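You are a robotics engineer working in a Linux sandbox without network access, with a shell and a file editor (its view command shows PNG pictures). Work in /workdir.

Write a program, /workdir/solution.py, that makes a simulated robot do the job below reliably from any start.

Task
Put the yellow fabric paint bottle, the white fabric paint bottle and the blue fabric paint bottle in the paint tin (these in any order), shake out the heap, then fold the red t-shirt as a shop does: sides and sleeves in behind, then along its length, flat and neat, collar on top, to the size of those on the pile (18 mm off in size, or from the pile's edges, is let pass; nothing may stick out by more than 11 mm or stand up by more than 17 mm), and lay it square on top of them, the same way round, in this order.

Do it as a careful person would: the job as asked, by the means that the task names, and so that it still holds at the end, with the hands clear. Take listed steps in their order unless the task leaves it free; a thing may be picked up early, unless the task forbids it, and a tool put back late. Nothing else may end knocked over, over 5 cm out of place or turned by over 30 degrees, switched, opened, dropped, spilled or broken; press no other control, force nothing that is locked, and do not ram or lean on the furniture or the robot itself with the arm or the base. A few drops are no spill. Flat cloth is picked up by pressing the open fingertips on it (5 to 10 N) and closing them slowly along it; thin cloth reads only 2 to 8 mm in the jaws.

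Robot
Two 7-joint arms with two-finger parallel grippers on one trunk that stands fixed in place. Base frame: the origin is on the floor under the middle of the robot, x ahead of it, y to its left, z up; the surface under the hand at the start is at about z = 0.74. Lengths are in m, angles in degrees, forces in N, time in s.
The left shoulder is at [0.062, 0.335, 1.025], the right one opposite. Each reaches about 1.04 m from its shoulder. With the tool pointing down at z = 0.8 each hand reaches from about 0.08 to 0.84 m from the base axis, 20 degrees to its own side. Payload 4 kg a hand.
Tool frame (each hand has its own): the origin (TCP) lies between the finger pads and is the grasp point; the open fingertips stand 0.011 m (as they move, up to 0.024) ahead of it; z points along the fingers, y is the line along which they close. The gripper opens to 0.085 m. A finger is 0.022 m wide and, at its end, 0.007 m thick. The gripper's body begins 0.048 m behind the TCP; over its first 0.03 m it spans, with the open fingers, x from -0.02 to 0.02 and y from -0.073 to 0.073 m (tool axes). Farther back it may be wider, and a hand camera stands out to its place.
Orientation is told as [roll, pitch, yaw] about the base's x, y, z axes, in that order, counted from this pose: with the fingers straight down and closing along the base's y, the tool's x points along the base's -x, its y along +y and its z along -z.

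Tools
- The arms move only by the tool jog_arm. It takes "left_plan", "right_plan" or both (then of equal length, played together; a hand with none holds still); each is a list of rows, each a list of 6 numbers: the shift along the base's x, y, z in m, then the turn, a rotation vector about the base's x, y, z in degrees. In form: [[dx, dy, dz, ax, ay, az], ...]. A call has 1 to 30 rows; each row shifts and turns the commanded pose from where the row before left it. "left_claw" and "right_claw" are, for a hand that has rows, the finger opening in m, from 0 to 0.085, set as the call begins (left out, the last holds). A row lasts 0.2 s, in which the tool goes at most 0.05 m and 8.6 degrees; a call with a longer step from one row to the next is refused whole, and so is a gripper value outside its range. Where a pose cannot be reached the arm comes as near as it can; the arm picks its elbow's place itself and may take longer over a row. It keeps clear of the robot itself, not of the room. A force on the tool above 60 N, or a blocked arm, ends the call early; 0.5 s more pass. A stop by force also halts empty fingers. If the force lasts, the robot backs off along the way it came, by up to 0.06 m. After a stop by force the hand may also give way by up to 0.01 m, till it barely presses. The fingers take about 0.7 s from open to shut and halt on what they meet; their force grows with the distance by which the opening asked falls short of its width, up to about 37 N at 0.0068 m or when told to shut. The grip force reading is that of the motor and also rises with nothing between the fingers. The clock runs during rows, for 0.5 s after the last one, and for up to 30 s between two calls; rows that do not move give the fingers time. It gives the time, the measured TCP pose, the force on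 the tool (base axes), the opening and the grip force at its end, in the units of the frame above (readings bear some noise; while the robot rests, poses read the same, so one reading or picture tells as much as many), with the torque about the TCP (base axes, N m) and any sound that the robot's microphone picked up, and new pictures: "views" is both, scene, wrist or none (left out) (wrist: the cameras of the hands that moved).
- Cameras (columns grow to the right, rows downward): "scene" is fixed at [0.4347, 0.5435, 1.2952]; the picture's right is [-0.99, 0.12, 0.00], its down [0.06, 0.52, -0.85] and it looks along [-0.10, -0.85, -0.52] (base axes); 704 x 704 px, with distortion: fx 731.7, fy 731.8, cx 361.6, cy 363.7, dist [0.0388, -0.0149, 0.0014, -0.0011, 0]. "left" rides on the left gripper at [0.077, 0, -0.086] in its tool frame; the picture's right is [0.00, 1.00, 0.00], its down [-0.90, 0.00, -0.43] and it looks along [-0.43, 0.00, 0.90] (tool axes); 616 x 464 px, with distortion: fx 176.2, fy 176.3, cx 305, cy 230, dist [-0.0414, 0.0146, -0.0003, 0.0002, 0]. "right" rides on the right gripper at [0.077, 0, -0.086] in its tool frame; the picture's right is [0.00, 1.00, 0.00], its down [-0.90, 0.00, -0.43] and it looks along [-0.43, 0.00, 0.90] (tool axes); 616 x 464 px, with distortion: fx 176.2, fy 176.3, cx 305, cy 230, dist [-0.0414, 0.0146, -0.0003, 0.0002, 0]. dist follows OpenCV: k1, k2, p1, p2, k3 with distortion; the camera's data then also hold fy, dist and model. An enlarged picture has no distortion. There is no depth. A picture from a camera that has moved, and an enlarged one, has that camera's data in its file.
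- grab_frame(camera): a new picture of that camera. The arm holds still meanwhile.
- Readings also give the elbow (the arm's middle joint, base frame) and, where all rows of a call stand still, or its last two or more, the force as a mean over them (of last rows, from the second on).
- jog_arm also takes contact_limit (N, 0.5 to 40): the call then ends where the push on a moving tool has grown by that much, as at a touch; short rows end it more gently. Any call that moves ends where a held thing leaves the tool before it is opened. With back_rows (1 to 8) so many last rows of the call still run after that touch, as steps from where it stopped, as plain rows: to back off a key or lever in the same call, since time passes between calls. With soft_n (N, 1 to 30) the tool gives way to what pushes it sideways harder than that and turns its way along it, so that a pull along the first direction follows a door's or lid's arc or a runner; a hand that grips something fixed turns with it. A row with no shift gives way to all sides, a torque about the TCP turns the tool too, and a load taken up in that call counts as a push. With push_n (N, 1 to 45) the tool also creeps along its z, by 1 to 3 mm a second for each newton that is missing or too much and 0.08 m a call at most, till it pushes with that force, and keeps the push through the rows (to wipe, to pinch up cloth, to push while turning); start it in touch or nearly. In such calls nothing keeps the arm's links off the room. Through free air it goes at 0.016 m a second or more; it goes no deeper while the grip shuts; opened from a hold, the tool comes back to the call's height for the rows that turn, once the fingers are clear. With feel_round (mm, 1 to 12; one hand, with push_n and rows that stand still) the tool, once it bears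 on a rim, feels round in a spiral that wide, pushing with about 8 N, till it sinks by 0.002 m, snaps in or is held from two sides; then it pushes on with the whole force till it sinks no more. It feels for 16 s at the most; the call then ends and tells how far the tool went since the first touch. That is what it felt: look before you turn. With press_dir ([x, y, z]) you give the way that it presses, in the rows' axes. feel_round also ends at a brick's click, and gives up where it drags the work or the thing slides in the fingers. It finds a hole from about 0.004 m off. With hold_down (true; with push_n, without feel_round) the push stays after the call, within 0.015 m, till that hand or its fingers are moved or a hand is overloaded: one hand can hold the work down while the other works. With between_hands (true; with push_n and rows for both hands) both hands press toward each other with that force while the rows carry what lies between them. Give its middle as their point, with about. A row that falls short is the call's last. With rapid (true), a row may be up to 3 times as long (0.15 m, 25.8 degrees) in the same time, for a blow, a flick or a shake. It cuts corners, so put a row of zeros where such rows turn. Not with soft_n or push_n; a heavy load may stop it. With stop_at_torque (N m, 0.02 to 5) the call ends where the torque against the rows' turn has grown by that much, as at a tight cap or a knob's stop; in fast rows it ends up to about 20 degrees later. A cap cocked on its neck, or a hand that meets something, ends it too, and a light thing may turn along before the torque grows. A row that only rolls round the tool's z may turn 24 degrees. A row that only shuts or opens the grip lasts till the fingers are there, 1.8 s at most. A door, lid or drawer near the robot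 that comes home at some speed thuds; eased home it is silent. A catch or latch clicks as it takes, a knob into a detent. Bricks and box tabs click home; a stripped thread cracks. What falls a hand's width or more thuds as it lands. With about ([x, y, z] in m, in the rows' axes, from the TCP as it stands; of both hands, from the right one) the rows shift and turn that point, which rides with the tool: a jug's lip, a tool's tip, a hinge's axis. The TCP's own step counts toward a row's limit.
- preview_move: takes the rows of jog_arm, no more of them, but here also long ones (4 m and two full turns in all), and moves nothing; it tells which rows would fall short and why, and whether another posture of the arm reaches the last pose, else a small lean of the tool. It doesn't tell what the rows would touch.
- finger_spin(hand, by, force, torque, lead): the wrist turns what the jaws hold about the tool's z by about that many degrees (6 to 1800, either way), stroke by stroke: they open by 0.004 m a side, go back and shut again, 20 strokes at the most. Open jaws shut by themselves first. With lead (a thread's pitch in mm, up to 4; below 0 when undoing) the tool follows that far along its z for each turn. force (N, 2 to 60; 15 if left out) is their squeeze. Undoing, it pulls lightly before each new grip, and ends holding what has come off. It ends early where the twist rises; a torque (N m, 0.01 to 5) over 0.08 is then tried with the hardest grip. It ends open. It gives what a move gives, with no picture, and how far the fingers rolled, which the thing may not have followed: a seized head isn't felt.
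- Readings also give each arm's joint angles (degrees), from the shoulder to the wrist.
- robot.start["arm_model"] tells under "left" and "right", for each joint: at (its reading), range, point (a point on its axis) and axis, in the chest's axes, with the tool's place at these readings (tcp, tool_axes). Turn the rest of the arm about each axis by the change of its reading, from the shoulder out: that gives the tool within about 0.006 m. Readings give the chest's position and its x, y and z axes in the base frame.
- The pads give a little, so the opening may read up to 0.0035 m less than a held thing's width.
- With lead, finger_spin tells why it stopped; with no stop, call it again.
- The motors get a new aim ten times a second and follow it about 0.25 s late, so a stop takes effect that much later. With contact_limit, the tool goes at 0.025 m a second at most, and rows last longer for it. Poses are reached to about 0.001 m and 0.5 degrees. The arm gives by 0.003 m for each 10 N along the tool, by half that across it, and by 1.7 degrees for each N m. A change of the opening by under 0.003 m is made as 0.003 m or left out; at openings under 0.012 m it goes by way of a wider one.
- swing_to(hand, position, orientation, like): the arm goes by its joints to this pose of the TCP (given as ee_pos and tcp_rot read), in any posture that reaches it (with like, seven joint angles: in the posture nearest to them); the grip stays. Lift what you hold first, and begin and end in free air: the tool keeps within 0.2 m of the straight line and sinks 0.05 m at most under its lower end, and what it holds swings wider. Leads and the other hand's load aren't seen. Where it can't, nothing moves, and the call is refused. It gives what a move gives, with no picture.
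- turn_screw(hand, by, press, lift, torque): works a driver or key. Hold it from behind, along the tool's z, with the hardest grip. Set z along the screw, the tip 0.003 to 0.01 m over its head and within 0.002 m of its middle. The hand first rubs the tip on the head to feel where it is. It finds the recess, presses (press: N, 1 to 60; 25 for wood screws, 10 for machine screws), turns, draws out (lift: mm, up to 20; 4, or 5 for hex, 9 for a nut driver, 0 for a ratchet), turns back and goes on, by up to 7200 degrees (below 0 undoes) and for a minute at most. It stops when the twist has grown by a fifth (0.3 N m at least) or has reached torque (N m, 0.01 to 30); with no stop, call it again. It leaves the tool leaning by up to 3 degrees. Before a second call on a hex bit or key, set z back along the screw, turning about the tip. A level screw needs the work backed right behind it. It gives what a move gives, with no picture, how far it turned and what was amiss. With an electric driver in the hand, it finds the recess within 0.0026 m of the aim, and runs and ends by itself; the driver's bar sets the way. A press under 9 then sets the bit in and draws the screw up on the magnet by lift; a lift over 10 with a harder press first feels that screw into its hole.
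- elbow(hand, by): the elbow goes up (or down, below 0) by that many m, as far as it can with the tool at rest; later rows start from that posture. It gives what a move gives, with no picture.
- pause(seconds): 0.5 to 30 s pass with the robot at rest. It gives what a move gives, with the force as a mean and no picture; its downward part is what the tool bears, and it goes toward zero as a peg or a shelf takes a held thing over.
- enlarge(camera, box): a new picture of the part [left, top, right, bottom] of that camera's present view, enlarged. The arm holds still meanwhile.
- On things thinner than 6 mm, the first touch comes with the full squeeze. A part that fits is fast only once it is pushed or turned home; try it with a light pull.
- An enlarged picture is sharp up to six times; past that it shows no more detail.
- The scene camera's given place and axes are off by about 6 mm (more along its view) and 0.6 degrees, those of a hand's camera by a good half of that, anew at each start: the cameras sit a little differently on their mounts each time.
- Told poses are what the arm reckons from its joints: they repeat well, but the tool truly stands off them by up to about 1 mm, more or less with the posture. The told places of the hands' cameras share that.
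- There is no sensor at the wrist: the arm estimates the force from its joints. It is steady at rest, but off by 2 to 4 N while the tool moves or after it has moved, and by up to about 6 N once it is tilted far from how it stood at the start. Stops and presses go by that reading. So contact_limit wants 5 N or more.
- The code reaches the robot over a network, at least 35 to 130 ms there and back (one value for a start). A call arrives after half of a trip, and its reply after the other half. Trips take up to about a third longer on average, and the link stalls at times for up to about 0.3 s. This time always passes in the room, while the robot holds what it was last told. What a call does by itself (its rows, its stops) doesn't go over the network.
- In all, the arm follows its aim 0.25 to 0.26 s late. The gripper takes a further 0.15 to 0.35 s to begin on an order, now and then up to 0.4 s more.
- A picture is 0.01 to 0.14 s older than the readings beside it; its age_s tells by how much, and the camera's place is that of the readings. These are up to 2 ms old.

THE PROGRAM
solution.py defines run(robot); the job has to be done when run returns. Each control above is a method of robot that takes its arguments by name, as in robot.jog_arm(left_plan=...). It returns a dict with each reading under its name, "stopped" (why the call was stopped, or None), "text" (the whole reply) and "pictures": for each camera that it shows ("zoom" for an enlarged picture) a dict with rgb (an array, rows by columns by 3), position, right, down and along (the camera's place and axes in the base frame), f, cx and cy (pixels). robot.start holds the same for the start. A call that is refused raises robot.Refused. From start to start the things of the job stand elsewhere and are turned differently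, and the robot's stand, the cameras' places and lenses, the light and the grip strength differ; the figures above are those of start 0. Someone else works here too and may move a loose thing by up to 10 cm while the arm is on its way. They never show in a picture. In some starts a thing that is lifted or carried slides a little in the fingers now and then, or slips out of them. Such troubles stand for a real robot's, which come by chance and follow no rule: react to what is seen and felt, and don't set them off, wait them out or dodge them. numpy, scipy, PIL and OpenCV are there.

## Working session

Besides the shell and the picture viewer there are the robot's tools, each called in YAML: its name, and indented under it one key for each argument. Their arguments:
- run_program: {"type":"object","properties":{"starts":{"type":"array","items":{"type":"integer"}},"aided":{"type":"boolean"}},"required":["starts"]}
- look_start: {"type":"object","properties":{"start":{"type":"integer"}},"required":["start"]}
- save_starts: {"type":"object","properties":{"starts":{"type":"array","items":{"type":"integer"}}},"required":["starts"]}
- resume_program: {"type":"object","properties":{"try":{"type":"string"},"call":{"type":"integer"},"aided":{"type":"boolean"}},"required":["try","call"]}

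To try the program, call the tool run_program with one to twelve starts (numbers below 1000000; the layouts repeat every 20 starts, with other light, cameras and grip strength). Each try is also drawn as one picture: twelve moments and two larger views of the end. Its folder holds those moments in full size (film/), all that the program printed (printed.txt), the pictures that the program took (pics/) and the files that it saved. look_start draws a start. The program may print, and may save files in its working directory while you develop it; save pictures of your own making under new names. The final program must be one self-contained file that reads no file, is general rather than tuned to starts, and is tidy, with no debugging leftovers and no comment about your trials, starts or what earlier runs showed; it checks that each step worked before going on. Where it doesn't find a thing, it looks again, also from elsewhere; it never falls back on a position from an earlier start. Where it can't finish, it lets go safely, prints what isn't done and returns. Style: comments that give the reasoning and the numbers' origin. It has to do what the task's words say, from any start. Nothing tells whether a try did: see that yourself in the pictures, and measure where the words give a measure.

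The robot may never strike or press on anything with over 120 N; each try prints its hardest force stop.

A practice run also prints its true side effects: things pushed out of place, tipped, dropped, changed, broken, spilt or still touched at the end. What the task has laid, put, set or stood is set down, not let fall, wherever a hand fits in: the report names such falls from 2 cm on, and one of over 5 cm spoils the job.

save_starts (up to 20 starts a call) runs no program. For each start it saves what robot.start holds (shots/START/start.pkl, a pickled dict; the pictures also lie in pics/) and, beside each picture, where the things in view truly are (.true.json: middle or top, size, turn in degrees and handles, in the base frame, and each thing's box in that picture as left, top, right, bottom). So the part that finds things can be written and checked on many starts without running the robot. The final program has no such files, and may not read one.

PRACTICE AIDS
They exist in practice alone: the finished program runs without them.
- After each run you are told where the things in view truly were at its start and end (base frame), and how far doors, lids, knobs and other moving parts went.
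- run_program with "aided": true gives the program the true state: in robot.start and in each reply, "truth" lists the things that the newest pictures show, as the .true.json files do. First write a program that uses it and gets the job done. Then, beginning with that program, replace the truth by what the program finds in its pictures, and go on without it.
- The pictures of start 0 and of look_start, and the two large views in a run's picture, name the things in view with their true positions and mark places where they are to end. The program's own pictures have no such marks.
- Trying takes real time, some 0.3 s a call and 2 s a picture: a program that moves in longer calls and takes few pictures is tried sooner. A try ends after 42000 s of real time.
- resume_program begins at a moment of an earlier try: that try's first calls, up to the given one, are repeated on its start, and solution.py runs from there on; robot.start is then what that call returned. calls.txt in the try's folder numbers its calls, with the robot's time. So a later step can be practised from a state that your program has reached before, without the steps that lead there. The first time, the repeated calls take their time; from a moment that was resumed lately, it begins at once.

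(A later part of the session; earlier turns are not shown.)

```bash
cd /workdir; cat src/g_fold.py
```

```text
# ---------------------------------------------------------------- folding

GATHER = 0.016                     # closing the jaws draws the whole shirt this far towards them
# The widths asked at the two grips. Between them the cloth bulges by 2 to 3 cm, to the pile's 0.215;
# the half with the hem is made narrower, so that the other half covers it.
HEM_WIDTH, YOKE_WIDTH = 0.18, 0.2
STATIONS = np.arange(0.05, 0.42, 0.03)       # where the width is measured, from the hem up


def fold_over(arms, ends, leans):
    """Carry the pinched edge over to its place in an arch just under a half circle, and let go."""
    paths = {}
    for hand, end in ends.items():
        first = arms.here(hand)
        span, low = np.linalg.norm(end - first[:2]), TABLE + 0.014
        paths[hand] = [stop(first[:2] + share * (end - first[:2]), low + rise * span, first[3],
                            first[4:] + tilt * np.asarray(leans[hand]))
                       for share, rise, tilt in ((0.15, 0.2, 0), (0.5, 0.42, 0.5), (0.85, 0.19, 1), (1, 0.01, 1))]
    carry(arms, paths, step=0.035)
    release(arms, list(ends), 0.03)
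    park(arms)


def sleeve_spot(shirt, side):
    """A spot just inside the sleeve's end, be that its cuff or a crease."""
    reach = sides(shirt.outline, shirt.lie, [0.337])[int(side < 0), 0]
    return np.array([0.337, side * min(abs(reach) - 0.014, 0.253)])


def hem_spot(shirt, side):
    """A spot that has a finger's width of cloth between it and the hem."""
    return shirt.lie.spot(shirt.hem_corner(side)) + [0.022, -0.01 * side]


def across_grip(arms, hand, lie, spot):
    return lie.place(spot), arms.jaws_across(hand, lie.place(spot), lie.axis + 90)


def reach_along(outline, lie, u, bound, width=0.005):
    """How far an outline goes along a lie's axis, at `u` beside it."""
    spots = lie.spot(outline)
    return bound(spots[abs(spots[:, 1] - u) < width, 0], default=np.nan)


def folded_place(shirt, spot, crease):
    """Where a spot is to lie. One at the hem goes 6 mm further in, lest the flap's corner stick out."""
    v = spot[0] if spot[0] > 0.15 else reach_along(shirt.outline, shirt.lie, 0, min) + 0.028
    return shirt.lie.place([v, 2 * crease - spot[1]])


def refit(arms, lie):
    shirt = survey(arms).match([lie])
    describe("FOLD", shirt)  #D
    return shirt


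def fold_left_side(arms, shirt):
    """Both hands fold the left side in, one by the sleeve and one by the hem."""
    lie, spots = shirt.lie, {"left": sleeve_spot(shirt, 1), "right": hem_spot(shirt, 1)}
    note("left spots", spots)  #D
    pinch(arms, {hand: across_grip(arms, hand, lie, spot) for hand, spot in spots.items()}, 0.035)
    crease = YOKE_WIDTH / 2 + GATHER
    fold_over(arms, {hand: folded_place(shirt, spot, crease) for hand, spot in spots.items()},
              {"left": (0, 0), "right": 35 * way(lie.axis + 90)})         # the right hand leans out of the way
    shirt = refit(arms, Lie(lie.place([0, GATHER / 2]), lie.axis))
    if abs(sides(shirt.outline, shirt.lie, STATIONS)[0] - PILE_SIZE[1] / 2).max() > 0.025:
        raise Slipped
    return shirt


def fold_right_part(arms, shirt, spot, stations, width, lean):
    """The right hand alone folds in a part of the right side; the left one does not reach there."""
    lie = shirt.lie
    crease = sides(shirt.outline, lie, stations)[0].mean() - width - GATHER
    note("right spot", spot, crease)  #D
    pinch(arms, {"right": across_grip(arms, "right", lie, spot)}, 0.035)
    fold_over(arms, {"right": folded_place(shirt, spot, crease)}, {"right": -lean * way(lie.axis + 90)})
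    shirt = refit(arms, lie)
    if np.ptp(sides(shirt.outline, shirt.lie, stations), axis=0).min() > PILE_SIZE[1] + 0.02:
        raise Slipped
    return shirt


def fold_right_sleeve(arms, shirt):
    return fold_right_part(arms, shirt, sleeve_spot(shirt, -1), STATIONS[-4:], YOKE_WIDTH, 35)


def fold_right_hem(arms, shirt):
    return fold_right_part(arms, shirt, hem_spot(shirt, -1), STATIONS[:2], HEM_WIDTH, 26)


def lower_half(arms, strip, lie):
    """How the half with the hem lies once the other half is lifted, which draws it along a little."""
    outline = Shirt(top_view(arms.look("right", lie.place([0.04, 0]), 0.15, TABLE), TABLE + 0.005)).outline
    beside = np.linspace(-0.07, 0.07, 8)
    hem = np.array([reach_along(outline, lie, u, min) for u in beside])
    shift = np.median(sides(outline, lie, STATIONS[:3])[1] - sides(strip.outline, lie, STATIONS[:3])[1])
    note("HEM", hem.round(3), round(shift, 4), sides(outline, lie, STATIONS[:3]).round(3).tolist())  #D
    if not (abs(hem - 0.02) < 0.05).all() or abs(shift) > 0.025:          # the hem is hidden
        return Lie(lie.place([GATHER, 0]), lie.axis)
    slope, offset = np.polyfit(beside, hem, 1)
    turn = np.clip(-(slope + shift / 0.23) / 2, -0.07, 0.07)    # by the hem's slant and by its swing about the fold
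    return Lie(lie.place([offset, shift - turn * STATIONS[1]]), lie.axis + np.degrees(turn))


def fold_lengthwise(arms, shirt):
    """Take the shoulders and lay the collar on the hem, the neck's tips level with it."""
    edges = sides(shirt.outline, shirt.lie, STATIONS)
    if abs(np.ptp(edges, axis=0) - PILE_SIZE[1]).max() > 0.04:
        raise Untidy
    slope, offset = np.polyfit(STATIONS, edges.mean(0), 1)
    lie = Lie(shirt.lie.place([0, offset]), shirt.lie.axis + np.degrees(slope))
    neck, spots = reach_along(shirt.outline, lie, 0, max, 0.09), {}
    for hand, edge in zip(BOTH, sides(shirt.outline, lie, [0.40])[:, 0]):
        u = edge - 0.022 * SIDE[hand]
        spots[hand] = np.array([reach_along(shirt.outline, lie, u, max) - V.get("ci", 0.012), u])
    note("STRIP", lie.origin.round(3), round(lie.axis, 1), sides(shirt.outline, lie, STATIONS).round(3).tolist(), neck, spots)  #D
    # One finger stands beyond the shoulder and one on the flap, so that the jaws take all layers.
    pinch(arms, {hand: (lie.place(spot), lie.axis - 90) for hand, spot in spots.items()}, V.get("cw", 0.05),
          {"left": 28, "right": -10})
    first = {hand: arms.here(hand) for hand in BOTH}
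    leans = {"left": turned([4, -26], lie.axis), "right": turned([15, 14], lie.axis)}     # the wrists apart
    carry(arms, {hand: [stop(lie.place(spot - [back, 0]), TABLE + height, first[hand][3],
                             first[hand][4:] + tilt * (leans[hand] - first[hand][4:]))
                        for back, height, tilt in ((0.015, 0.105, 0), (0.08, 0.15, 0.3), (0.27, 0.15, 1))]
                 for hand, spot in spots.items()}, step=0.04, rest=1)
    lie = lower_half(arms, shirt, lie)
    ends = {hand: np.array([neck - spot[0] + V.get("short", 0.008), spot[1] + 0.004 * SIDE[hand]]) for hand, spot in spots.items()}
    carry(arms, {hand: [stop(lie.place(end + [ahead, 0]), TABLE + height, first[hand][3], leans[hand])
                        for ahead, height in ((0.07, 0.12), (0.02, 0.047), (0, 0.022))]
                 for hand, end in ends.items()}, step=0.035)
    release(arms, BOTH, 0.03)
    park(arms)
    return Packet(arms, Lie(lie.place([PILE_SIZE[0] / 2, 0]), lie.axis), TABLE)


class Packet:
    """The folded shirt from straight above, and the rectangle round it, headed to its fold."""

    def __init__(self, arms, expected, ground):
        self.shirt = Shirt(top_view(look_down(arms, "right", expected.origin, 1.08, 0.19), ground + 0.015))
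        self.outline = self.shirt.outline
        if self.shirt.area < 0.6 * PILE_SIZE.prod():
            raise Untidy
        self.box, self.size = squared_box(self.outline, expected.axis)
        note("PACKET", self.box.origin.round(3), round(self.box.axis, 1), self.size.round(3), self.sticks_out().round(3), self.faults())  #D
        if self.size.max() > 0.28:                              # wider than the tray
            raise Untidy

    def sticks_out(self):
        """For each edge: how far its outermost point stands beyond the outer third of its run."""
        shares = np.linspace(-0.42, 0.42, 15)
        runs = abs(np.r_[sides(self.outline, self.box, shares * self.size[0]),
                         sides(self.outline, Lie(self.box.origin, self.box.axis + 90), shares * self.size[1])])
        return np.repeat(self.size[::-1] - CELL, 2) / 2 - np.percentile(runs, 67, axis=1)

    def faults(self, goal=None):
        """What is amiss by the task's measures, less 1 or 2 mm for the camera."""
        star = self.box.spot(GRID[is_yellow(self.shirt.view) & self.shirt.mask])
        found = {"is not of the pile's size": abs(self.size - PILE_SIZE).max() > 0.017,
                 "has a part that sticks out": self.sticks_out().max() > 0.01,
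                 "does not have its front on top": len(star) < 200 or abs(star[:, 1].mean()) > 0.025}
        if goal:
            spots = goal.spot(self.outline)
            found["is not square on the pile"] = abs([-spots.min(0), spots.max(0)] - PILE_SIZE / 2).max() > 0.016
        return [fault for fault, present in found.items() if present]


def attempt(arms, step, shirt):
    """Do a folding step; again if the cloth slips and is left much as it lay."""
    for _ in range(3):
        try:
            return step(arms, shirt)
        except Slipped:
            note("SLIPPED")  #D
            let_go(arms)
            before, shirt = shirt, refit(arms, shirt.lie)
            if (before.mask ^ shirt.mask).sum() * CELL ** 2 > 0.015:      # a tenth of the shirt
                break
    raise Untidy


def fold(arms):
    """Shake the shirt out and fold it. None if it has not come to a packet."""
    with suppress(Untidy):
        shirt = spread(arms)
        for step in (fold_left_side, fold_right_sleeve, fold_right_hem):
            shirt = attempt(arms, step, shirt)
        packet = attempt(arms, fold_lengthwise, shirt)
        stereo(arms, "packet", packet.box.origin, 0.17)  #D
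        return packet
    note("UNTIDY")  #D
    return None


# ---------------------------------------------------------------- onto the pile

def dock_route(packet):
    """The tray's way round the far side of the folded shirt, to lie before its fold, turned to match.

    Turning, the tray sweeps a circle of 0.21, so it turns at the right, clear of the shirt.
    """
    dock = Lie(packet.box.place([packet.size[0] / 2 + 0.035 + TRAY_SIZE[0] / 2, 0]), packet.box.axis + 180)
    return [ASIDE, Lie((0.42, -0.79), 0), Lie((0.48, -0.75), -120), Lie((0.59, -0.73), -120), Lie((0.707, -0.525), -120),
            Lie((0.79, -0.38), -120), Lie(dock.place([-0.05, 0]), dock.axis), dock]


def drag_onto_pile(arms, packet, goal):
    """Draw the folded shirt onto the pile by its fold.

    The hands go so high that it hardly rubs the pile's top shirt, yet its collar end stays down,
    which keeps the flaps in. Then they come down in an arc, as it settles from that end on.
    """
    box, spots = packet.box, {}
    for hand, edge in zip(BOTH, sides(packet.outline, box, [0.08])[:, 0]):
        u = edge - 0.025 * SIDE[hand]
        spots[hand] = np.array([reach_along(packet.outline, box, u, max) - 0.007, u])
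    note("drag spots", spots)  #D
    pinch(arms, {hand: (box.place(spot), box.axis - 90) for hand, spot in spots.items()}, 0.03,
          {"left": 20, "right": -10}, TABLE + 0.002)
    paths, ramp = {}, V.get("ramp", 0.145)
    for hand, spot in spots.items():
        first, turn = arms.here(hand), wrapped(goal.axis - box.axis)
        paths[hand] = [arms.here(hand, 0.035), stop(box.place(spot + [0.03, 0]), PILE_TOP + 0.04, first[3], first[4:])]
        paths[hand] += [stop(goal.place(spot - [back, 0]), PILE_TOP + height, first[3] + turn, first[4:])
                        for back, height in ((0.17, ramp), (0.09, ramp), (0.04, 0.075), (0.012, 0.035), (0, 0.014))]
    carry(arms, paths, step=0.03)
    release(arms, BOTH, 0.035)
    park(arms)


def lay_on_pile(arms, packet, pile):
    """Gives what is amiss with the shirt as it lies in the end."""
    goal = Lie(pile.origin, pile.axis + 180)
    with suppress(Untidy):
        for _ in range(3):
            packet = Packet(arms, packet.box, TABLE)
            try:
                drag_onto_pile(arms, packet, goal)
                laid = Packet(arms, goal, PILE_TOP)
                note("LAID", goal.spot(laid.box.origin).round(3), round(laid.box.axis - goal.axis, 1), goal.spot(laid.outline).min(0).round(3), goal.spot(laid.outline).max(0).round(3), laid.faults(goal))  #D
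                stereo(arms, "laid", goal.origin, 0.19)  #D
                return laid.faults(goal)
            except Slipped:
                note("SLIPPED")  #D
                let_go(arms)
    return ["slipped on its way to the pile"]


def back_onto_mat(arms, tray):
    """Lift the shirt off the tray by its near end, and let it down as a heap before the robot."""
    for _ in range(4):
        park(arms)
        shirt = survey(arms)
        if not (abs(tray.spot(shirt.points)) < TRAY_SIZE / 2 + 0.01).all(1).any():
            return
        place = shirt.tip(WORK.origin, -way(WORK.axis), 1, 0.04)
        try:
            pinch(arms, {"right": (place, arms.bearing("right", place))}, 0.03, height=PILE_TOP + 0.04)
            yaw, heap = arms.here("right")[3], WORK.place([0.08, 0])
            carry(arms, {"right": [stop(place, 1.15, yaw), stop(heap, 1.3, yaw), stop(heap, TABLE + 0.06, yaw)]})
            release(arms, ["right"], 0.06)
        except Slipped:
            let_go(arms)
    raise Stuck("it does not come off the tray to be folded anew")


def shirt_onto_pile(arms, tray):
    """What comes out untidy is shaken out and folded anew, twice at the most."""
    tray.bring([ASIDE])
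    park(arms)
    calibrate(arms)
    for spare in (2, 1, 0):
        park(arms)
        packet, faults = fold(arms), ["does not fold neatly"]
        if V.get("lenient") and packet: spare = 0  #D
        if packet is None or spare and packet.faults():
            continue
        route = dock_route(packet)
        tray.bring(route)
        faults = lay_on_pile(arms, packet, tray.pile)
        if V.get("takeoff"): faults, spare = ["test"], 1  #D
        if not faults:
            return
        if spare:
            back_onto_mat(arms, tray.lie)
            tray.bring(route[::-1])
        if V.get("lenient"): break  #D
    raise Stuck("it " + " and ".join(faults))


def tray_home(arms, tray):
    """Back to where it stood, turning over the middle of the table's right half."""
    if tray.home:
        tray.bring([Lie((0.56, -0.5), WORK.axis + 180), Lie((0.47, -0.66), tray.home.axis), tray.home])
        stereo(arms, "home", tray.home.origin, 0.19)  #D


def job(robot):
    arms = Arms(robot)
    tray = Tray(arms)
    for hand in BOTH:
        arms.swing(hand, PARK[hand], POSTURE[hand])
    for aim, step in (("The bottles are not all in the tin", lambda: bottles_into_tin(arms)),
                      ("The red shirt is not folded and laid on the pile as asked", lambda: shirt_onto_pile(arms, tray)),
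                      ("The tray is not back in its place", lambda: tray_home(arms, tray))):
        try:
            step()
        except (Stuck, robot.Refused) as reason:
            print(f"{aim}: {reason}.")
            note(f"{aim}: {reason}.")  #D
            let_go(arms)
        park(arms)
```

```bash
cd /workdir; cat dev/dbg.py; echo ------; cat dev/w6.py; echo ------; cat dev/mock.py; echo -----; cat dev/t7.py; ls dev runs | head -150
```

```text
import os,time,traceback
V={}; SPY=[None]
def note(*a): SPY[0].say(*a)
def overtime(): return time.time()-SPY[0].t0>V.get("cap",9000)
def describe(tag,s):
    note(tag,'%.3f'%s.area,s.lie.origin.round(3),round(s.lie.axis,1),'HEM'*bool(s.hem_is_free()),'YOKE'*bool(s.yoke_is_free()),'UP'*bool(s.shows_print()),'FLAT'*bool(s.lies_flat()),*['%.2f'%s.shows(p,0.014) for p in(BOTTOM,SIDES,YOKE)],
         sides(s.outline,s.lie,[0.03,0.12,0.22,0.32,0.40]).round(3).tolist())
def stereo(arms,tag,xy,half):
    z=1.08 if half<0.2 else 1.15
    for d in(-0.04,0.04):
        arms.move({'right':[stop(xy+[-0.077,d],z,0)]},step=0.09); arms.look('right',xy,half,0.77)
    note('STEREO',tag,SPY[0].full)
    if half>0.2: park(arms)
class Spy:
    """Logs every call with the true shirt."""
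    def __init__(s,robot):
        s.r=robot; s.start=robot.start; s.Refused=robot.Refused; s.t0=time.time(); s.f=open('log.txt','a'); s.n=0; s.T={}; s.sh=None; s.last=robot.start; s.pic=0; s.full=None; SPY[0]=s; s.note(robot.start)
    def say(s,*a): print(*[str(x).replace('np.float64','').replace('array','') for x in a],file=s.f,flush=True)
    def note(s,o):
        for t in o.get('truth') or []:
            if 'centre' in t and t['name'] in('paint tin','shirt tray','folded green t-shirt'):
                k=(t['centre'][:2],t['yaw'])
                if s.T.get(t['name'])!=k: s.T[t['name']]=k; s.say('      true',t['name'],*k)
            if t['name']=='red t-shirt':
                s.full={a:b for a,b in t.items() if a not in('name','box')}; k=(t['own_corners'],t['neck'],t['lies_open'],t['top_z'])
                if k!=s.sh: s.sh=k; s.say('      shirt',*k)
    def __getattr__(s,name):
        def call(**kw):
            if name=='jog_arm' and V.get('views',1):
                hs=[h for h in BOTH if h+'_plan' in kw]; held=any(0.0008<s.last[h+'_width']<0.012 for h in hs); claw=[kw[h+'_claw'] for h in hs if h+'_claw' in kw]
                if 'push_n' in kw: kw['views']='wrist'
                elif held: kw['views']='wrist' if claw else 'scene'
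            o=getattr(s.r,name)(**kw); s.n+=1
            if name in('enlarge','grab_frame'): s.say('%d %s %s'%(s.n,name,kw['camera']))
            else:
                s.last=o; hs=[h for h in BOTH if h+'_plan' in kw or kw.get('hand')==h] or BOTH
                s.say('%d %s t=%.1f real=%.0f'%(s.n,name[:5],o['clock'],time.time()-s.t0),{k:v for k,v in kw.items() if k in('push_n','contact_limit','left_claw','right_claw','views')} or '',(o['stopped'] or '')[:110],
                  *[f"| {h[0]} {np.round(o[h+'_ee_pos'],3).tolist()} F{o[h+'_force']} w{o[h+'_width']}" for h in hs],*[l for l in o['text'].split('\n') if (':' not in l and l) or 'reach' in l or 'sound' in l])
            s.note(o); return o
        return call
def run(robot,S=None):
    S=int(os.getcwd().split('start')[-1].split('_')[0]) if S is None else S
    R=Spy(robot); V.clear(); V.update(VARIANTS.get(S,{})); note('VARIANT',V)
    try: (V.get('job') or job)(R)
    except Exception: R.say(traceback.format_exc())
------
def topple(arms,colour,yaw):
    tin,b=locate_bottle(arms,colour); p=b.origin
    take_bottle(arms,p,BOTTLE_LOW,yaw); q=np.array(V['drop'])
    arms.move({'left':[stop(q,0.86,yaw,55*way(yaw)),stop(q,0.772,yaw,55*way(yaw))]}); arms.grip({'left':0.07}); arms.move({'left':[arms.here('left',0.12)]},claws={'left':0.085})
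def after(arms,home):
    if not V.get('pat') or time.time()-SPY[0].t0>8000: return
    for spot in([0.085,0.07],[0.085,-0.07],[-0.085,-0.07],[-0.085,0.07]):
        p=home.place(spot); arms.move({'right':[stop(p,0.86,90),stop(p,0.82,90)]},claws={'right':0.04})
        arms.jog({'right':[STILL]*6},push_n=V['pat']); arms.move({'right':[arms.here('right',0.06)]},views='scene')
    stereo(arms,'patted',home.origin,0.19)
VARIANTS={21:dict(low=1,ramp=0.05,pat=8),
 47:dict(shift=0.13,drift=0.10,order=-1,ramp=0.09,tw=0.05),
 22:dict(order=1,cw=0.05,ci=0.012,ramp=0.13,tw=0.03,pat=20),
 26:dict(shift=0.13,order=1,cw=0.045,ci=0.015,rise=0.10,ramp=0.05,tw=0.06,pat=8),
 28:dict(low=1,order=-1,cw=0.07,ci=0.025,rise=0.11,ramp=0.07,tw=0.04,topple=('yellow',-110),drop=(0.70,0.05)),
 31:dict(shift=0.13,drift=0.10,order=1,cw=0.06,ci=0.02,rise=0.18,ramp=0.035,tw=0.05,pat=15)}
------
"""Kinematic stand-in for the robot: joint limits, capsule clearances, sim-time count."""
import numpy as np,pickle,copy,sys,json,glob
sys.path.insert(0,'/workdir/dev')
from kin import *
class Refused(Exception): pass
def segd(a,b,c,d):
    t=np.linspace(0,1,12)[:,None]; P=a+(b-a)*t; v=d-c
    s=np.clip((P-c)@v/max(v@v,1e-9),0,1)[:,None]; return np.linalg.norm(P-c-s*v,axis=1).min()
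def caps(arm,q):
    t,R,P,A=arm.fk(q); L=lambda *v:t+R@np.array(v)
    return {'col':(P[1]-[0,0,.28],P[1],.055),'upper':(P[1],P[3],.055),'fore':(P[3],P[5],.05),'wrist':(P[5],L(0,0,-.12),.048),
            'grip':(L(0,-.045,-.06),L(0,.045,-.06),.025),'cam':(L(.077,0,-.095),L(.06,0,-.17),.025),'box':(L(-.05,0,-.105),L(-.05,0,-.14),.02),'tip':(L(0,0,-.04),L(0,0,.01),.013)}
class Mock:
    Refused=Refused
    def __init__(s,start=0,verbose=True):
        s.start=pickle.load(open(f'/workdir/shots/{start}/start.pkl','rb')); s.pics=s.start['pictures']
        s.arm={h:Arm(s.start,h) for h in('left','right')}; s.q={h:a.at.copy() for h,a in s.arm.items()}
        s.w={h:.085 for h in s.arm}; s.t=0; s.n=0; s.truth=[]; s.verbose=verbose; s.issues=[]; s.hook=None
    def reply(s,views=None,hands=()):
        o={'stopped':None,'text':'','clock':round(s.t,1),'pictures':{},'truth':s.truth,'chest position':[0,0,1.025]}
        for h,a in s.arm.items():
            t,R,P,A=a.fk(s.q[h]); o[h+'_ee_pos']=t.round(4).tolist(); o[h+'_tcp_rot']=to_rpy(R).round(1).tolist()
            o[h+'_force']=[0,0,0]; o[h+'_torque']=[0,0,0]; o[h+'_mean force']=[0,0,0]; o[h+'_width']=max(s.w[h],.005); o[h+'_grip_force']=0; o[h+'_joint angles']=np.degrees(s.q[h]).round(1).tolist(); o[h+'_elbow']=P[3].round(3).tolist()
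        for c in (['scene'] if views in('both','scene') else [])+(list(hands) if views in('both','wrist') else []): o['pictures'][c]=s.picture(c)
        return o
    def picture(s,c):
        p=dict(s.pics[c])
        if c!='scene':
            t,R=s.arm[c].fk(s.q[c])[:2]; p.update(position=t+R@[.077,0,-.086],right=R[:,1],down=R@[-.903,0,-.43],along=R@[-.43,0,.903])
        return p
    def clearance(s):
        C={h:caps(a,s.q[h]) for h,a in s.arm.items()}; best=(9,'')
        for n,(a,b,r) in C['left'].items():
            for m,(c,d,u) in C['right'].items(): best=min(best,(segd(a,b,c,d)-r-u,f'L{n}-R{m}'))
        for h in C:
            for n,(a,b,r) in C[h].items():
                if n not in('col','tip'):
                    best=min(best,(min(a[2],b[2])-r-.74+.02,h+n+'-table'),(segd(a,b,np.array([0.02,0,.7]),np.array([0.02,0,1.7]))-r-.03,h+n+'-post'),(1.04-max(a[0],b[0])-r,h+n+'-wall'))
                if n in('wrist','grip','cam'): best=min(best,(segd(a,b,*C[h]['upper'][:2])-r-.055,h+n+'-upper'),(segd(a,b,*C[h]['col'][:2])-r-.055,h+n+'-col'))
        return best
    def jog_arm(s,left_plan=None,right_plan=None,left_claw=None,right_claw=None,views=None,rapid=False,**kw):
        s.n+=1; plans={h:p for h,p in(('left',left_plan),('right',right_plan)) if p is not None}
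        N={len(p) for p in plans.values()}; assert len(N)==1 and 1<=max(N)<=30,N; N=max(N)
        k=3 if rapid else 1; assert not(rapid and kw.get('push_n'))
        for h,c in(('left',left_claw),('right',right_claw)):
            if c is not None: assert h in plans and 0<=c<=.085; s.w[h]=c
        cmd={h:list(s.arm[h].fk(s.q[h])[:2]) for h in plans}; worst=(9,''); err=0; vmax=0
        for i in range(N):
            for h,p in plans.items():
                r=np.array(p[i],float); assert np.linalg.norm(r[:3])<=.05*k+1e-9 and np.linalg.norm(r[3:])<=8.6*k+1e-9,r
                q0=s.q[h]
                for _ in range(2*k):
                    cmd[h]=[cmd[h][0]+r[:3]/2/k,Rot.from_rotvec(r[3:]/2/k,degrees=True).as_matrix()@cmd[h][1]]
                    s.q[h],e=s.arm[h].ik(s.q[h],*cmd[h],it=12); err=max(err,e)
                vmax=max(vmax,np.degrees(abs(s.q[h]-q0)).max()*5)
            worst=min(worst,s.clearance())
            if s.hook: s.hook(s)
        s.t+=N*.2+.6+(1. if N==1 and (left_claw is not None or right_claw is not None) else 0)
        bad=err>.003 or worst[0]<.02
        if bad: s.issues.append((s.n,round(err,3),worst))
        if s.verbose: print(f"{'!!' if bad else '  '}#{s.n} t={s.t:.1f} rows={N} err={err:.3f} v={vmax:.0f} clr={worst[0]:.3f} {worst[1]}",*[h[0]+str(np.degrees(s.q[h]).round().astype(int).tolist()) for h in plans])
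        return s.reply(views,plans)
    def swing_to(s,hand,position,orientation,like=None):
        s.q[hand],e=s.arm[hand].ik(np.radians(like) if like is not None else s.q[hand],np.array(position),rpy(*orientation),it=100); s.t+=3; s.n+=1
        if s.verbose: print('  swing',hand,np.degrees(s.q[hand]).round(),round(e,3))
        return s.reply()
    def elbow(s,hand,by):
        a=s.arm[hand]; q=s.q[hand]; p,R=a.fk(q)[:2]
        for _ in range(12):
            g=q.copy(); g[2]*=0.7; q,e=a.ik(g,p,R)
        s.q[hand]=q; s.t+=2; s.n+=1
        if s.verbose: print('  elbow',hand,np.degrees(q).round())
        return s.reply()
    def pause(s,seconds): s.t+=seconds+.6; s.n+=1; return s.reply()
    def grab_frame(s,camera): s.t+=.1; o=s.reply(); o['pictures'][camera]=s.picture(camera); return o
    def enlarge(s,camera,box): s.t+=.1; o=s.reply(); o['pictures']['zoom']=s.picture(camera); return o
-----
import sys,os; sys.path[:0]=['/workdir','/workdir/dev']; os.chdir('/tmp')
from mock import *; import solution as so, cv2
from cam import load
from solution import Lie,WORK,PATTERN
def poly(P,star=None):
    m=np.zeros(so.GRID.shape[:2]+(3,),np.uint8); cv2.fillPoly(m,[np.round((np.array(P)-so.ORIGIN)[:,::-1]/so.CELL).astype(np.int32)],(150,50,50))
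    if star is not None: cv2.circle(m,tuple(int(c) for c in np.round((star-so.ORIGIN)[::-1]/so.CELL)),15,(200,180,30),-1)
    return m
def tv(f,flip=False):
    v=TV(load('/workdir/runs/'+f+'_zoom.png'),0.745)
    if flip:
        s=so.Shirt(v); q=Lie((0.37+0.08,-0.20-0.247),18).spot(s.outline); return poly(Lie((0.68,-0.39),0).place(q*[-1,1]))
    return v
TV=so.top_view; ST=so.Tray.slide
def go(S,verbose=False,home=Lie((0.42,-0.7),21),D='007_start2/pics/056'):
    open('log.txt','w'); m=Mock(1,verbose); v=getattr(so,'VARIANTS',{}).get(S,{})
    cut=lambda lo,hi,L=WORK,star=False:poly(L.place(np.clip(PATTERN,lo,hi)),L.place([0.15,0]) if star else None)
    T=poly(WORK.place(PATTERN)); C=cut([0,-1],[0.36,1],Lie((0.35,-0.39),0)); heap=tv('007_start0/pics/038'); tail=tv('007_start0/pics/045')
    half=cut([0,-1],[1,.105]); strip=cut([0,-.105],[1,.105]); pk=cut([0,-.105],[.235,.105],Lie(WORK.place([0.015,0]),15),1); laid=cut([0,-.105],[.235,.105],Lie(WORK.place([0.325,0]),15),1)
    seq=[heap,tail,tv(D,True),C,T,half,strip,strip,pk,pk,pk,laid]+[laid,pk]*4
    so.top_view=lambda *a:seq.pop(0)
    tray=[home]
    def slide(self,route): routes.append([self.lie]+route); ST(self,route); tray[0]=route[-1]
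    routes=[]; so.Tray.slide=slide; so.find_pile=lambda *p:tray[0]; so.find_tray=lambda p,g:tray[0]; so.mount_error=lambda p:np.zeros(5); so.bottles_into_tin=lambda a:[]; so.topple=lambda *a:0
    (so.run(m,S) if hasattr(so,'VARIANTS') else so.run(m)); print('start',S,v,'t=%.0f'%m.t,'calls',m.n,'issues',m.issues)
    os.system("grep -v '^[0-9]* [a-z]' log.txt | cut -c1-200" if verbose else "grep -A20 Traceback log.txt; grep '^OP\|^The' log.txt|cut -c1-100"); return routes
if __name__=='__main__':
    R=go(int(sys.argv[1]),True)
    for S in sys.argv[2:]: go(int(S))
    for r in R[1:]:
        L=np.array([[*l.origin,so.wrapped(l.axis+80)-80] for l in r]); P=np.concatenate([np.linspace(a,b,20) for a,b in zip(L,L[1:])])
        pk=WORK.place([[v,u] for v in np.linspace(0.01,.25,10) for u in(-.11,0,.11)]); gi=np.array([[0.87,y] for y in np.linspace(-.88,-.62,8)])
        d=lambda Q:min(np.linalg.norm(np.maximum(abs(Lie(p[:2],p[2]).spot(Q))-so.TRAY_SIZE/2,0),axis=1).min() for p in P)
        C=np.concatenate([Lie(p[:2],p[2]).place(so.TRAY_SIZE/2*[[1,1],[1,-1],[-1,1],[-1,-1]]) for p in P])
        print('packet',d(pk).round(3),'gingham',d(gi).round(3),'board',d(np.array([[0.45,-0.1],[0.54,-0.1],[0.63,-0.1],[0.63,0]])).round(3),C.min(0).round(3),C.max(0).round(3))
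dev:
b9.py
base0.py
base1.py
c_shape_old.py
cam.py
crop.py
dbg.py
ds.py
fit.py
hm.py
kin.py
m.py
mock.py
mont.py
old_c_shape.py
s1.py
s2.py
s3.py
st.py
t6.py
t7.py
tab.py
tags.py
tails.py
tm.py
tv.py
w1.py
w2.py
w3.py
w4.py
w5.py
w6.py
w7.py
w8.py
wr.py
x1.py
x2.py
x3.py
x4.py
x5.py

runs:
002_start1
003_start0
004_start0
004_start1
004_start11
004_start13
004_start14
004_start2
004_start3
004_start4
004_start5
004_start6
004_start7
004_start9
005_start0
005_start11
005_start2
005_start5
005_start7
005_start9
006_start0
006_start1
006_start2
006_start3
006_start4
006_start5
007_start0
007_start1
007_start2
007_start3
007_start4
007_start5
008_start0
008_start1
008_start2
008_start5
008_start6
008_start7
009_start6
010_start7
011_start0
011_start1
011_start14
011_start15
011_start6
011_start8
012_start20
012_start25
012_start27
012_start33
012_start36
012_start39
013_start21
013_start22
013_start26
013_start28
013_start31
013_start47
014_start41
014_start42
014_start49
014_start50
014_start53
014_start56
015_start60
015_start62
015_start64
015_start67
015_start71
015_start75
```

```bash
cd /workdir; for r in runs/014_* runs/015_*; do echo "== $r"; grep -E '^(STATE|OP|tail|SLIPPED|UNTIDY)' $r/log.txt | cut -c1-75 | sed 's/{.*//' | tr '\n' '|' | sed 's/|STATE/\n STATE/g'; echo; done; cat dev/s2.py; cat dev/tm.py
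```

```text
== runs/014_start41
STATE 0.029 [ 0.304 -0.054] -84.5     0.00 0.00 0.04 [[0.0, 0.0, 0.165, 0.2|OP heap|tail [ 0.676 -0.238] 0.413|tail [ 0.577 -0.209] 0.423|tail [ 0.546 -0.309] 0.327|tail [ 0.612 -0.286] 0.354
 STATE 0.052 [ 1.026 -0.351] -169.7     0.00 0.00 0.57 [[0.0, 0.0, 0.0, -0.0|OP heap|tail [ 0.663 -0.254] 0.395|tail [ 0.567 -0.221] 0.411|tail [ 0.647 -0.241] 0.404|tail [ 0.633 -0.254] 0.387
 STATE 0.076 [ 0.831 -0.238] -119.0  YOKE   0.03 0.43 0.70 [[-0.128, -0.066,|OP cuffs 
 STATE 0.116 [ 0.763 -0.414] 164.0   UP  0.07 0.54 0.45 [[0.178, 0.159, 0.19|
== runs/014_start42
STATE 0.030 [ 0.664 -0.638] 100.0     0.00 0.00 0.07 [[0.0, 0.0, 0.161, 0.2|OP heap|tail [ 0.626 -0.183] 0.455|tail [ 0.7   -0.232] 0.427|tail [ 0.681 -0.184] 0.466
 STATE 0.070 [ 0.783 -0.547] 139.1   UP  0.19 0.08 0.16 [[0.164, 0.126, 0.12|OP ends 
 STATE 0.101 [ 0.544 -0.624] 128.7   UP  0.09 0.35 0.34 [[-0.064, 0.067, 0.0|OP heap|tail [ 0.581 -0.196] 0.438
 STATE 0.086 [ 0.782 -0.16 ] -111.7  YOKE UP  0.00 0.07 0.79 [[-0.063, -0.02|OP cuffs 
 STATE 0.122 [ 0.807 -0.446] 163.8     0.26 0.44 0.41 [[0.172, 0.157, 0.188,|OP ends 
 STATE 0.147 [ 0.486 -0.545] 88.7 HEM    0.64 1.00 0.00 [[0.163, 0.171, 0.17|OP right cuff|tail [ 0.732 -0.197] 0.471
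 STATE 0.123 [ 0.776 -0.248] -140.0  YOKE UP  0.17 0.46 1.00 [[-0.082, -0.00|OP cuffs 
 STATE 0.134 [ 0.328 -0.384] 0.0 HEM    0.98 1.00 0.00 [[0.174, 0.178, 0.178|
== runs/014_start49
STATE 0.029 [ 0.771 -0.104] -163.5     0.00 0.00 0.21 [[0.0, 0.0, 0.0, 0.24|OP heap|tail [ 0.608 -0.281] 0.359|tail [ 0.672 -0.226] 0.425|tail [ 0.702 -0.182] 0.473
 STATE 0.125 [ 0.782 -0.237] -135.4  YOKE UP  0.16 0.46 1.00 [[-0.092, -0.01|OP cuffs 
 STATE 0.138 [ 0.328 -0.384] 0.0 HEM    1.00 1.00 0.00 [[0.178, 0.178, 0.178|OP hem 
 STATE 0.173 [ 0.289 -0.39 ] 16.0 HEM YOKE   0.71 1.00 1.00 [[0.184, 0.181, |OP cuffs 
 STATE 0.172 [ 0.299 -0.367] -4.0 HEM YOKE  FLAT 1.00 1.00 1.00 [[0.18, 0.18|OP hem 
 STATE 0.174 [ 0.289 -0.39 ] 16.0 HEM YOKE  FLAT 0.98 1.00 1.00 [[0.182, 0.1|
== runs/014_start50
STATE 0.030 [ 0.655 -0.64 ] 97.9     0.00 0.00 0.05 [[0.0, 0.0, 0.166, 0.25|OP heap|tail [ 0.62  -0.183] 0.454|tail [ 0.614 -0.213] 0.424|tail [ 0.594 -0.2  ] 0.435
 STATE 0.097 [ 0.843 -0.56 ] 148.1  YOKE   0.00 0.31 0.86 [[0.0, 0.182, 0.16|OP cuffs 
 STATE 0.147 [ 0.58 -0.6 ] 89.3  YOKE   0.81 0.50 0.91 [[0.162, 0.17, 0.177,|OP right cuff|tail [ 0.595 -0.254] 0.381|tail [ 0.505 -0.22 ] 0.415
 STATE 0.080 [ 0.611 -0.612] 61.8   UP  0.69 0.31 0.11 [[0.169, 0.186, 0.23,|OP ends 
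 STATE 0.168 [ 0.491 -0.568] 88.7 HEM YOKE UP  0.74 0.83 0.98 [[0.17, 0.174,|OP right cuff|tail [ 0.622 -0.173] 0.463
 STATE 0.102 [ 0.806 -0.177] -128.0   UP  0.00 0.00 0.46 [[0.0, -0.0, 0.077,|OP ends 
 STATE 0.148 [ 0.374 -0.106] -60.4  YOKE UP  0.00 0.49 1.00 [[0.0, 0.147, 0.|OP right cuff|tail [ 0.658 -0.152] 0.491
 STATE 0.118 [ 0.789 -0.238] -139.7  YOKE UP  0.12 0.43 1.00 [[-0.104, -0.02|
== runs/014_start53
STATE 0.028 [ 0.706 -0.039] -104.5     0.00 0.00 0.20 [[0.0, 0.0, 0.0, -0.0|OP heap|tail [ 0.645 -0.291] 0.356|tail [ 0.626 -0.17 ] 0.465|tail [ 0.619 -0.184] 0.453
 STATE 0.116 [ 0.806 -0.556] 140.0  YOKE UP  0.07 0.44 1.00 [[0.167, 0.174, |OP cuffs 
 STATE 0.131 [ 0.347 -0.42 ] 4.0 HEM    0.98 0.97 0.00 [[0.166, 0.176, 0.179|OP hem 
 STATE 0.166 [ 0.278 -0.386] 15.6 HEM YOKE  FLAT 1.00 1.00 1.00 [[0.17, 0.17|
== runs/014_start56
STATE 0.028 [ 0.224 -0.648] 72.0     0.00 0.00 0.18 [[0.0, 0.0, 0.0, -0.04,|OP heap|tail [ 0.588 -0.267] 0.368|tail [ 0.569 -0.202] 0.43|tail [ 0.658 -0.177] 0.466
 STATE 0.125 [ 0.777 -0.235] -136.0  YOKE UP  0.17 0.38 1.00 [[-0.08, -0.009|OP cuffs 
 STATE 0.133 [ 0.341 -0.395] 1.5 HEM    1.00 0.99 0.00 [[0.177, 0.178, 0.182|OP hem 
 STATE 0.173 [ 0.291 -0.383] 15.2 HEM YOKE   0.21 1.00 1.00 [[0.173, 0.174, |OP cuffs 
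 STATE 0.173 [ 0.298 -0.384] 0.0 HEM YOKE  FLAT 1.00 1.00 1.00 [[0.178, 0.17|OP hem 
 STATE 0.174 [ 0.293 -0.381] 13.1 HEM YOKE   0.52 1.00 1.00 [[0.174, 0.176, |OP cuffs 
 STATE 0.171 [ 0.299 -0.379] -4.4 HEM YOKE  FLAT 1.00 1.00 1.00 [[0.183, 0.1|OP hem 
 STATE 0.175 [ 0.289 -0.388] 15.3 HEM YOKE   0.09 1.00 1.00 [[0.176, 0.178, |OP cuffs 
 STATE 0.171 [ 0.295 -0.361] -5.8 HEM YOKE  FLAT 1.00 1.00 1.00 [[0.173, 0.1|OP hem 
 STATE 0.175 [ 0.291 -0.385] 15.0 HEM YOKE   0.05 1.00 1.00 [[0.177, 0.178, |OP cuffs 
 STATE 0.148 [ 0.326 -0.326] -12.3 HEM    1.00 1.00 0.07 [[0.177, 0.177, 0.1|
== runs/015_start60
STATE 0.028 [ 0.312 -0.049] -86.1     0.00 0.00 0.04 [[0.0, 0.0, 0.165, 0.2|OP heap|tail [ 0.666 -0.24 ] 0.408
 STATE 0.117 [ 0.777 -0.23 ] -132.0  YOKE   0.14 0.18 0.89 [[-0.056, 0.002, |OP cuffs 
 STATE 0.123 [ 0.353 -0.425] 4.0 HEM    0.93 0.97 0.00 [[0.167, 0.177, 0.178|OP hem 
 STATE 0.166 [ 0.285 -0.392] 14.9 HEM YOKE UP  0.97 1.00 1.00 [[0.171, 0.174|OP right cuff|tail [ 0.553 -0.18 ] 0.451
 STATE 0.086 [ 0.814 -0.182] -120.0  YOKE UP  0.00 0.08 0.84 [[-0.106, -0.04|OP cuffs 
 STATE 0.118 [ 0.358 -0.447] 9.8 HEM    0.95 0.67 0.00 [[0.159, 0.16, 0.154,|OP hem 
 STATE 0.158 [ 0.288 -0.393] 13.1 HEM YOKE  FLAT 0.98 0.99 1.00 [[0.167, 0.1|
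== runs/015_start62
STATE 0.029 [ 0.654 -0.641] 98.0     0.00 0.00 0.04 [[0.0, 0.0, 0.164, 0.25|OP heap|tail [ 0.558 -0.183] 0.447
 STATE 0.116 [ 0.365 -0.389] -0.6 HEM    0.98 1.00 0.00 [[0.17, 0.173, 0.172|OP hem 
 STATE 0.165 [ 0.288 -0.39 ] 14.2 HEM YOKE UP  0.97 1.00 1.00 [[0.168, 0.171|OP right cuff|tail [ 0.534 -0.249] 0.384
 STATE 0.097 [ 0.768 -0.236] -127.0  YOKE UP  0.09 0.12 0.64 [[-0.061, -0.02|OP cuffs 
 STATE 0.113 [ 0.359 -0.444] 7.8 HEM    0.91 0.15 0.00 [[0.157, 0.157, 0.156|OP hem 
 STATE 0.153 [ 0.292 -0.394] 16.7 HEM YOKE   0.91 0.50 1.00 [[0.165, 0.171, |OP hem 
 STATE 0.155 [ 0.283 -0.384] 16.0 HEM YOKE   0.95 0.76 1.00 [[0.155, 0.16, 0|OP hem 
 STATE 0.158 [ 0.284 -0.394] 18.0 HEM YOKE  FLAT 0.97 0.99 1.00 [[0.17, 0.17|SLIPPED|SLIPPED|SLIPPED|UNTIDY
 STATE 0.096 [ 0.334 -0.457] 19.2     0.57 0.50 0.34 [[0.17, 0.176, 0.174, 0|OP ends 
 STATE 0.113 [ 0.493 -0.592] 117.4  YOKE   0.22 0.12 0.66 [[0.012, 0.133, 0.|OP cuffs 
 STATE 0.109 [ 0.338 -0.381] 6.7 HEM  UP  0.62 0.32 0.00 [[0.147, 0.137, 0.1|OP right cuff|tail [ 0.538 -0.181] 0.448
 STATE 0.116 [ 0.807 -0.258] -139.3  YOKE UP  0.00 0.12 1.00 [[-0.133, -0.00|OP cuffs 
 STATE 0.130 [ 0.339 -0.419] 0.6 HEM    1.00 1.00 0.00 [[0.173, 0.178, 0.181|
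== runs/015_start64
STATE 0.030 [ 0.656 -0.638] 98.3     0.00 0.00 0.04 [[0.0, 0.0, 0.165, 0.25|OP heap|tail [ 0.616 -0.183] 0.451
 STATE 0.123 [ 0.362 -0.39 ] 1.1 HEM    0.95 0.96 0.00 [[0.167, 0.174, 0.174|OP hem 
 STATE 0.166 [ 0.289 -0.391] 15.2 HEM YOKE UP  0.97 1.00 1.00 [[0.169, 0.171|OP right cuff|tail [ 0.633 -0.227] 0.413
 STATE 0.084 [ 0.798 -0.197] -124.0   UP  0.00 0.11 0.41 [[-0.085, -0.027, 0|OP ends 
 STATE 0.130 [ 0.315 -0.122] -50.5  YOKE UP  0.00 0.04 1.00 [[-0.077, 0.069,|OP right cuff|tail [ 0.693 -0.208] 0.447
 STATE 0.116 [ 0.786 -0.217] -136.6  YOKE UP  0.00 0.18 1.00 [[-0.089, -0.01|OP cuffs 
 STATE 0.130 [ 0.329 -0.386] -1.3 HEM    0.97 0.99 0.00 [[0.163, 0.177, 0.17|OP hem 
 STATE 0.167 [ 0.282 -0.383] 16.8 HEM YOKE  FLAT 0.98 1.00 1.00 [[0.168, 0.1|
== runs/015_start67
STATE 0.029 [ 0.772 -0.105] -163.8     0.00 0.00 0.21 [[0.0, 0.0, 0.0, 0.24|OP heap|tail [ 0.641 -0.293] 0.354|tail [ 0.64  -0.181] 0.457|tail [ 0.623 -0.227] 0.412
 STATE 0.079 [ 0.867 -0.246] -153.4     0.00 0.14 0.45 [[0.0, -0.058, 0.109,|OP ends 
 STATE 0.130 [ 0.526 -0.568] 120.0     0.34 0.56 0.30 [[0.03, 0.174, 0.134, |OP heap|tail [ 0.628 -0.243] 0.396|tail [ 0.621 -0.261] 0.379|tail [ 0.66  -0.215] 0.432
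 STATE 0.075 [ 0.878 -0.556] 160.0  YOKE   0.00 0.19 0.57 [[0.0, 0.0, 0.163,|OP cuffs 
 STATE 0.058 [ 0.938 -0.544] 160.0     0.00 0.00 0.07 [[0.0, 0.0, 0.158, 0.2|OP heap|tail [ 0.603 -0.208] 0.426
 STATE 0.114 [ 0.8   -0.568] 140.0  YOKE UP  0.00 0.38 1.00 [[0.147, 0.172, |OP cuffs 
 STATE 0.133 [ 0.347 -0.413] 4.0 HEM    0.98 0.99 0.00 [[0.169, 0.177, 0.18,|OP hem 
 STATE 0.172 [ 0.296 -0.387] 18.8 HEM YOKE  FLAT 0.43 1.00 1.00 [[0.175, 0.1|
== runs/015_start71
SLIPPED|SLIPPED|SLIPPED
 STATE 0.028 [ 0.481 -0.006] -116.0     0.00 0.00 0.04 [[0.0, 0.0, 0.15, 0.2|OP heap|tail [ 0.632 -0.259] 0.383|tail [ 0.545 -0.204] 0.428|tail [ 0.603 -0.251] 0.385
 STATE 0.063 [ 0.832 -0.218] -120.0   UP  0.00 0.19 0.48 [[0.0, -0.079, -0.0|OP ends 
 STATE 0.136 [ 0.357 -0.112] -57.3  YOKE UP  0.00 0.17 1.00 [[-0.136, 0.084,|OP right cuff|tail [ 0.678 -0.17 ] 0.478
 STATE 0.111 [ 0.806 -0.248] -140.0  YOKE UP  0.05 0.44 1.00 [[-0.12, -0.047|OP cuffs 
 STATE 0.132 [ 0.334 -0.402] 0.0 HEM    0.98 0.99 0.00 [[0.172, 0.176, 0.178|OP hem 
 STATE 0.170 [ 0.283 -0.384] 16.0 HEM YOKE  FLAT 1.00 1.00 1.00 [[0.177, 0.1|SLIPPED|SLIPPED|
== runs/015_start75
STATE 0.030 [ 0.303 -0.055] -84.0     0.00 0.00 0.05 [[0.0, 0.0, 0.164, 0.2|OP heap|tail [ 0.677 -0.236] 0.417
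 STATE 0.116 [ 0.766 -0.224] -129.7  YOKE   0.16 0.04 0.80 [[-0.049, 0.018, |OP cuffs 
 STATE 0.125 [ 0.353 -0.425] 4.0 HEM    0.93 0.97 0.00 [[0.169, 0.175, 0.178|OP hem 
 STATE 0.174 [ 0.29 -0.39] 13.9 HEM YOKE UP  0.10 1.00 1.00 [[0.174, 0.177, |OP right cuff|tail [ 0.584 -0.226] 0.408
 STATE 0.120 [ 0.755 -0.213] -124.0  YOKE UP  0.22 0.15 0.98 [[-0.026, 0.035|OP cuffs 
 STATE 0.136 [ 0.32  -0.398] -1.3 HEM    0.97 1.00 0.00 [[0.167, 0.177, 0.17|OP hem 
 STATE 0.173 [ 0.295 -0.378] 16.0 HEM YOKE  FLAT 0.48 1.00 1.00 [[0.174, 0.1|SLIPPED|SLIPPED|SLIPPED|UNTIDY
 STATE 0.099 [ 0.7   -0.154] -125.4     0.22 0.24 0.11 [[0.1, 0.175, 0.099, |OP heap|tail [ 0.6   -0.205] 0.428
 STATE 0.051 [ 0.998 -0.419] -179.0     0.00 0.00 0.46 [[0.0, 0.0, 0.0, 0.20|OP heap|tail [ 0.633 -0.277] 0.367|tail [ 0.574 -0.218] 0.414|tail [ 0.73  -0.229] 0.441
 STATE 0.066 [ 0.775 -0.577] 140.5   UP  0.14 0.00 0.43 [[0.121, 0.095, 0.05|
import sys,re; sys.path[:0]=['/workdir','/workdir/dev']
from cam import *; from tags import tags; import solution as so
for r in sys.argv[1:]:
    d='/workdir/runs/'+r; Z=sorted(__import__('glob').glob(d+'/pics/*_zoom.png')); L=open(d+'/log.txt').read().split('\n')
    ops=[l.split()[1] for l in L if l.startswith('OP ')]
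    for k,t in enumerate([t for t in tags(d) if t[0]=='STATE']):
        if k and k<=len(ops) and ops[k-1]=='cuffs':
            s=so.Shirt(so.top_view(load(t[1]),0.745)).match(); a=s.hem_is_free()
            if not a: s.try_near_hem()
            print(r,t[1][-12:-9],a,s.hem_is_free(),s.lie.origin.round(3),round(s.lie.axis),s.shows_print(),'%.3f'%s.area)
"""tm.py out cols width regex half z run... : rectified views at tagged lines, centred on the red shirt"""
import sys,re; sys.path[:0]=['/workdir','/workdir/dev']
from cam import *; from mont import mont; from tags import tags; import solution as so
out,cols,W,pat,h,z=sys.argv[1],int(sys.argv[2]),int(sys.argv[3]),sys.argv[4],float(sys.argv[5]),float(sys.argv[6]); ims=[]
for r in sys.argv[7:]:
    for t in tags('/workdir/runs/'+r):
        if re.fullmatch(pat,t[0]):
            p=load(t[1]); s=so.Shirt(so.top_view(p,z)); x,y=(s.points.min(0)+s.points.max(0))/2 if s.area>0.004 else (0.55,-0.35)
            im=topview(p,z,(x-h,x+h),(y-h,y+h),2*h/W); cv2.putText(im,f'{r[1:3]}/{r[9:]} {t[0]} {t[1][-12:-9]} #{t[2]}',(30,32),0,0.55,(0,255,255),2); ims.append(im)
cv2.imwrite(out,mont(ims,cols,W),[1,88])
```

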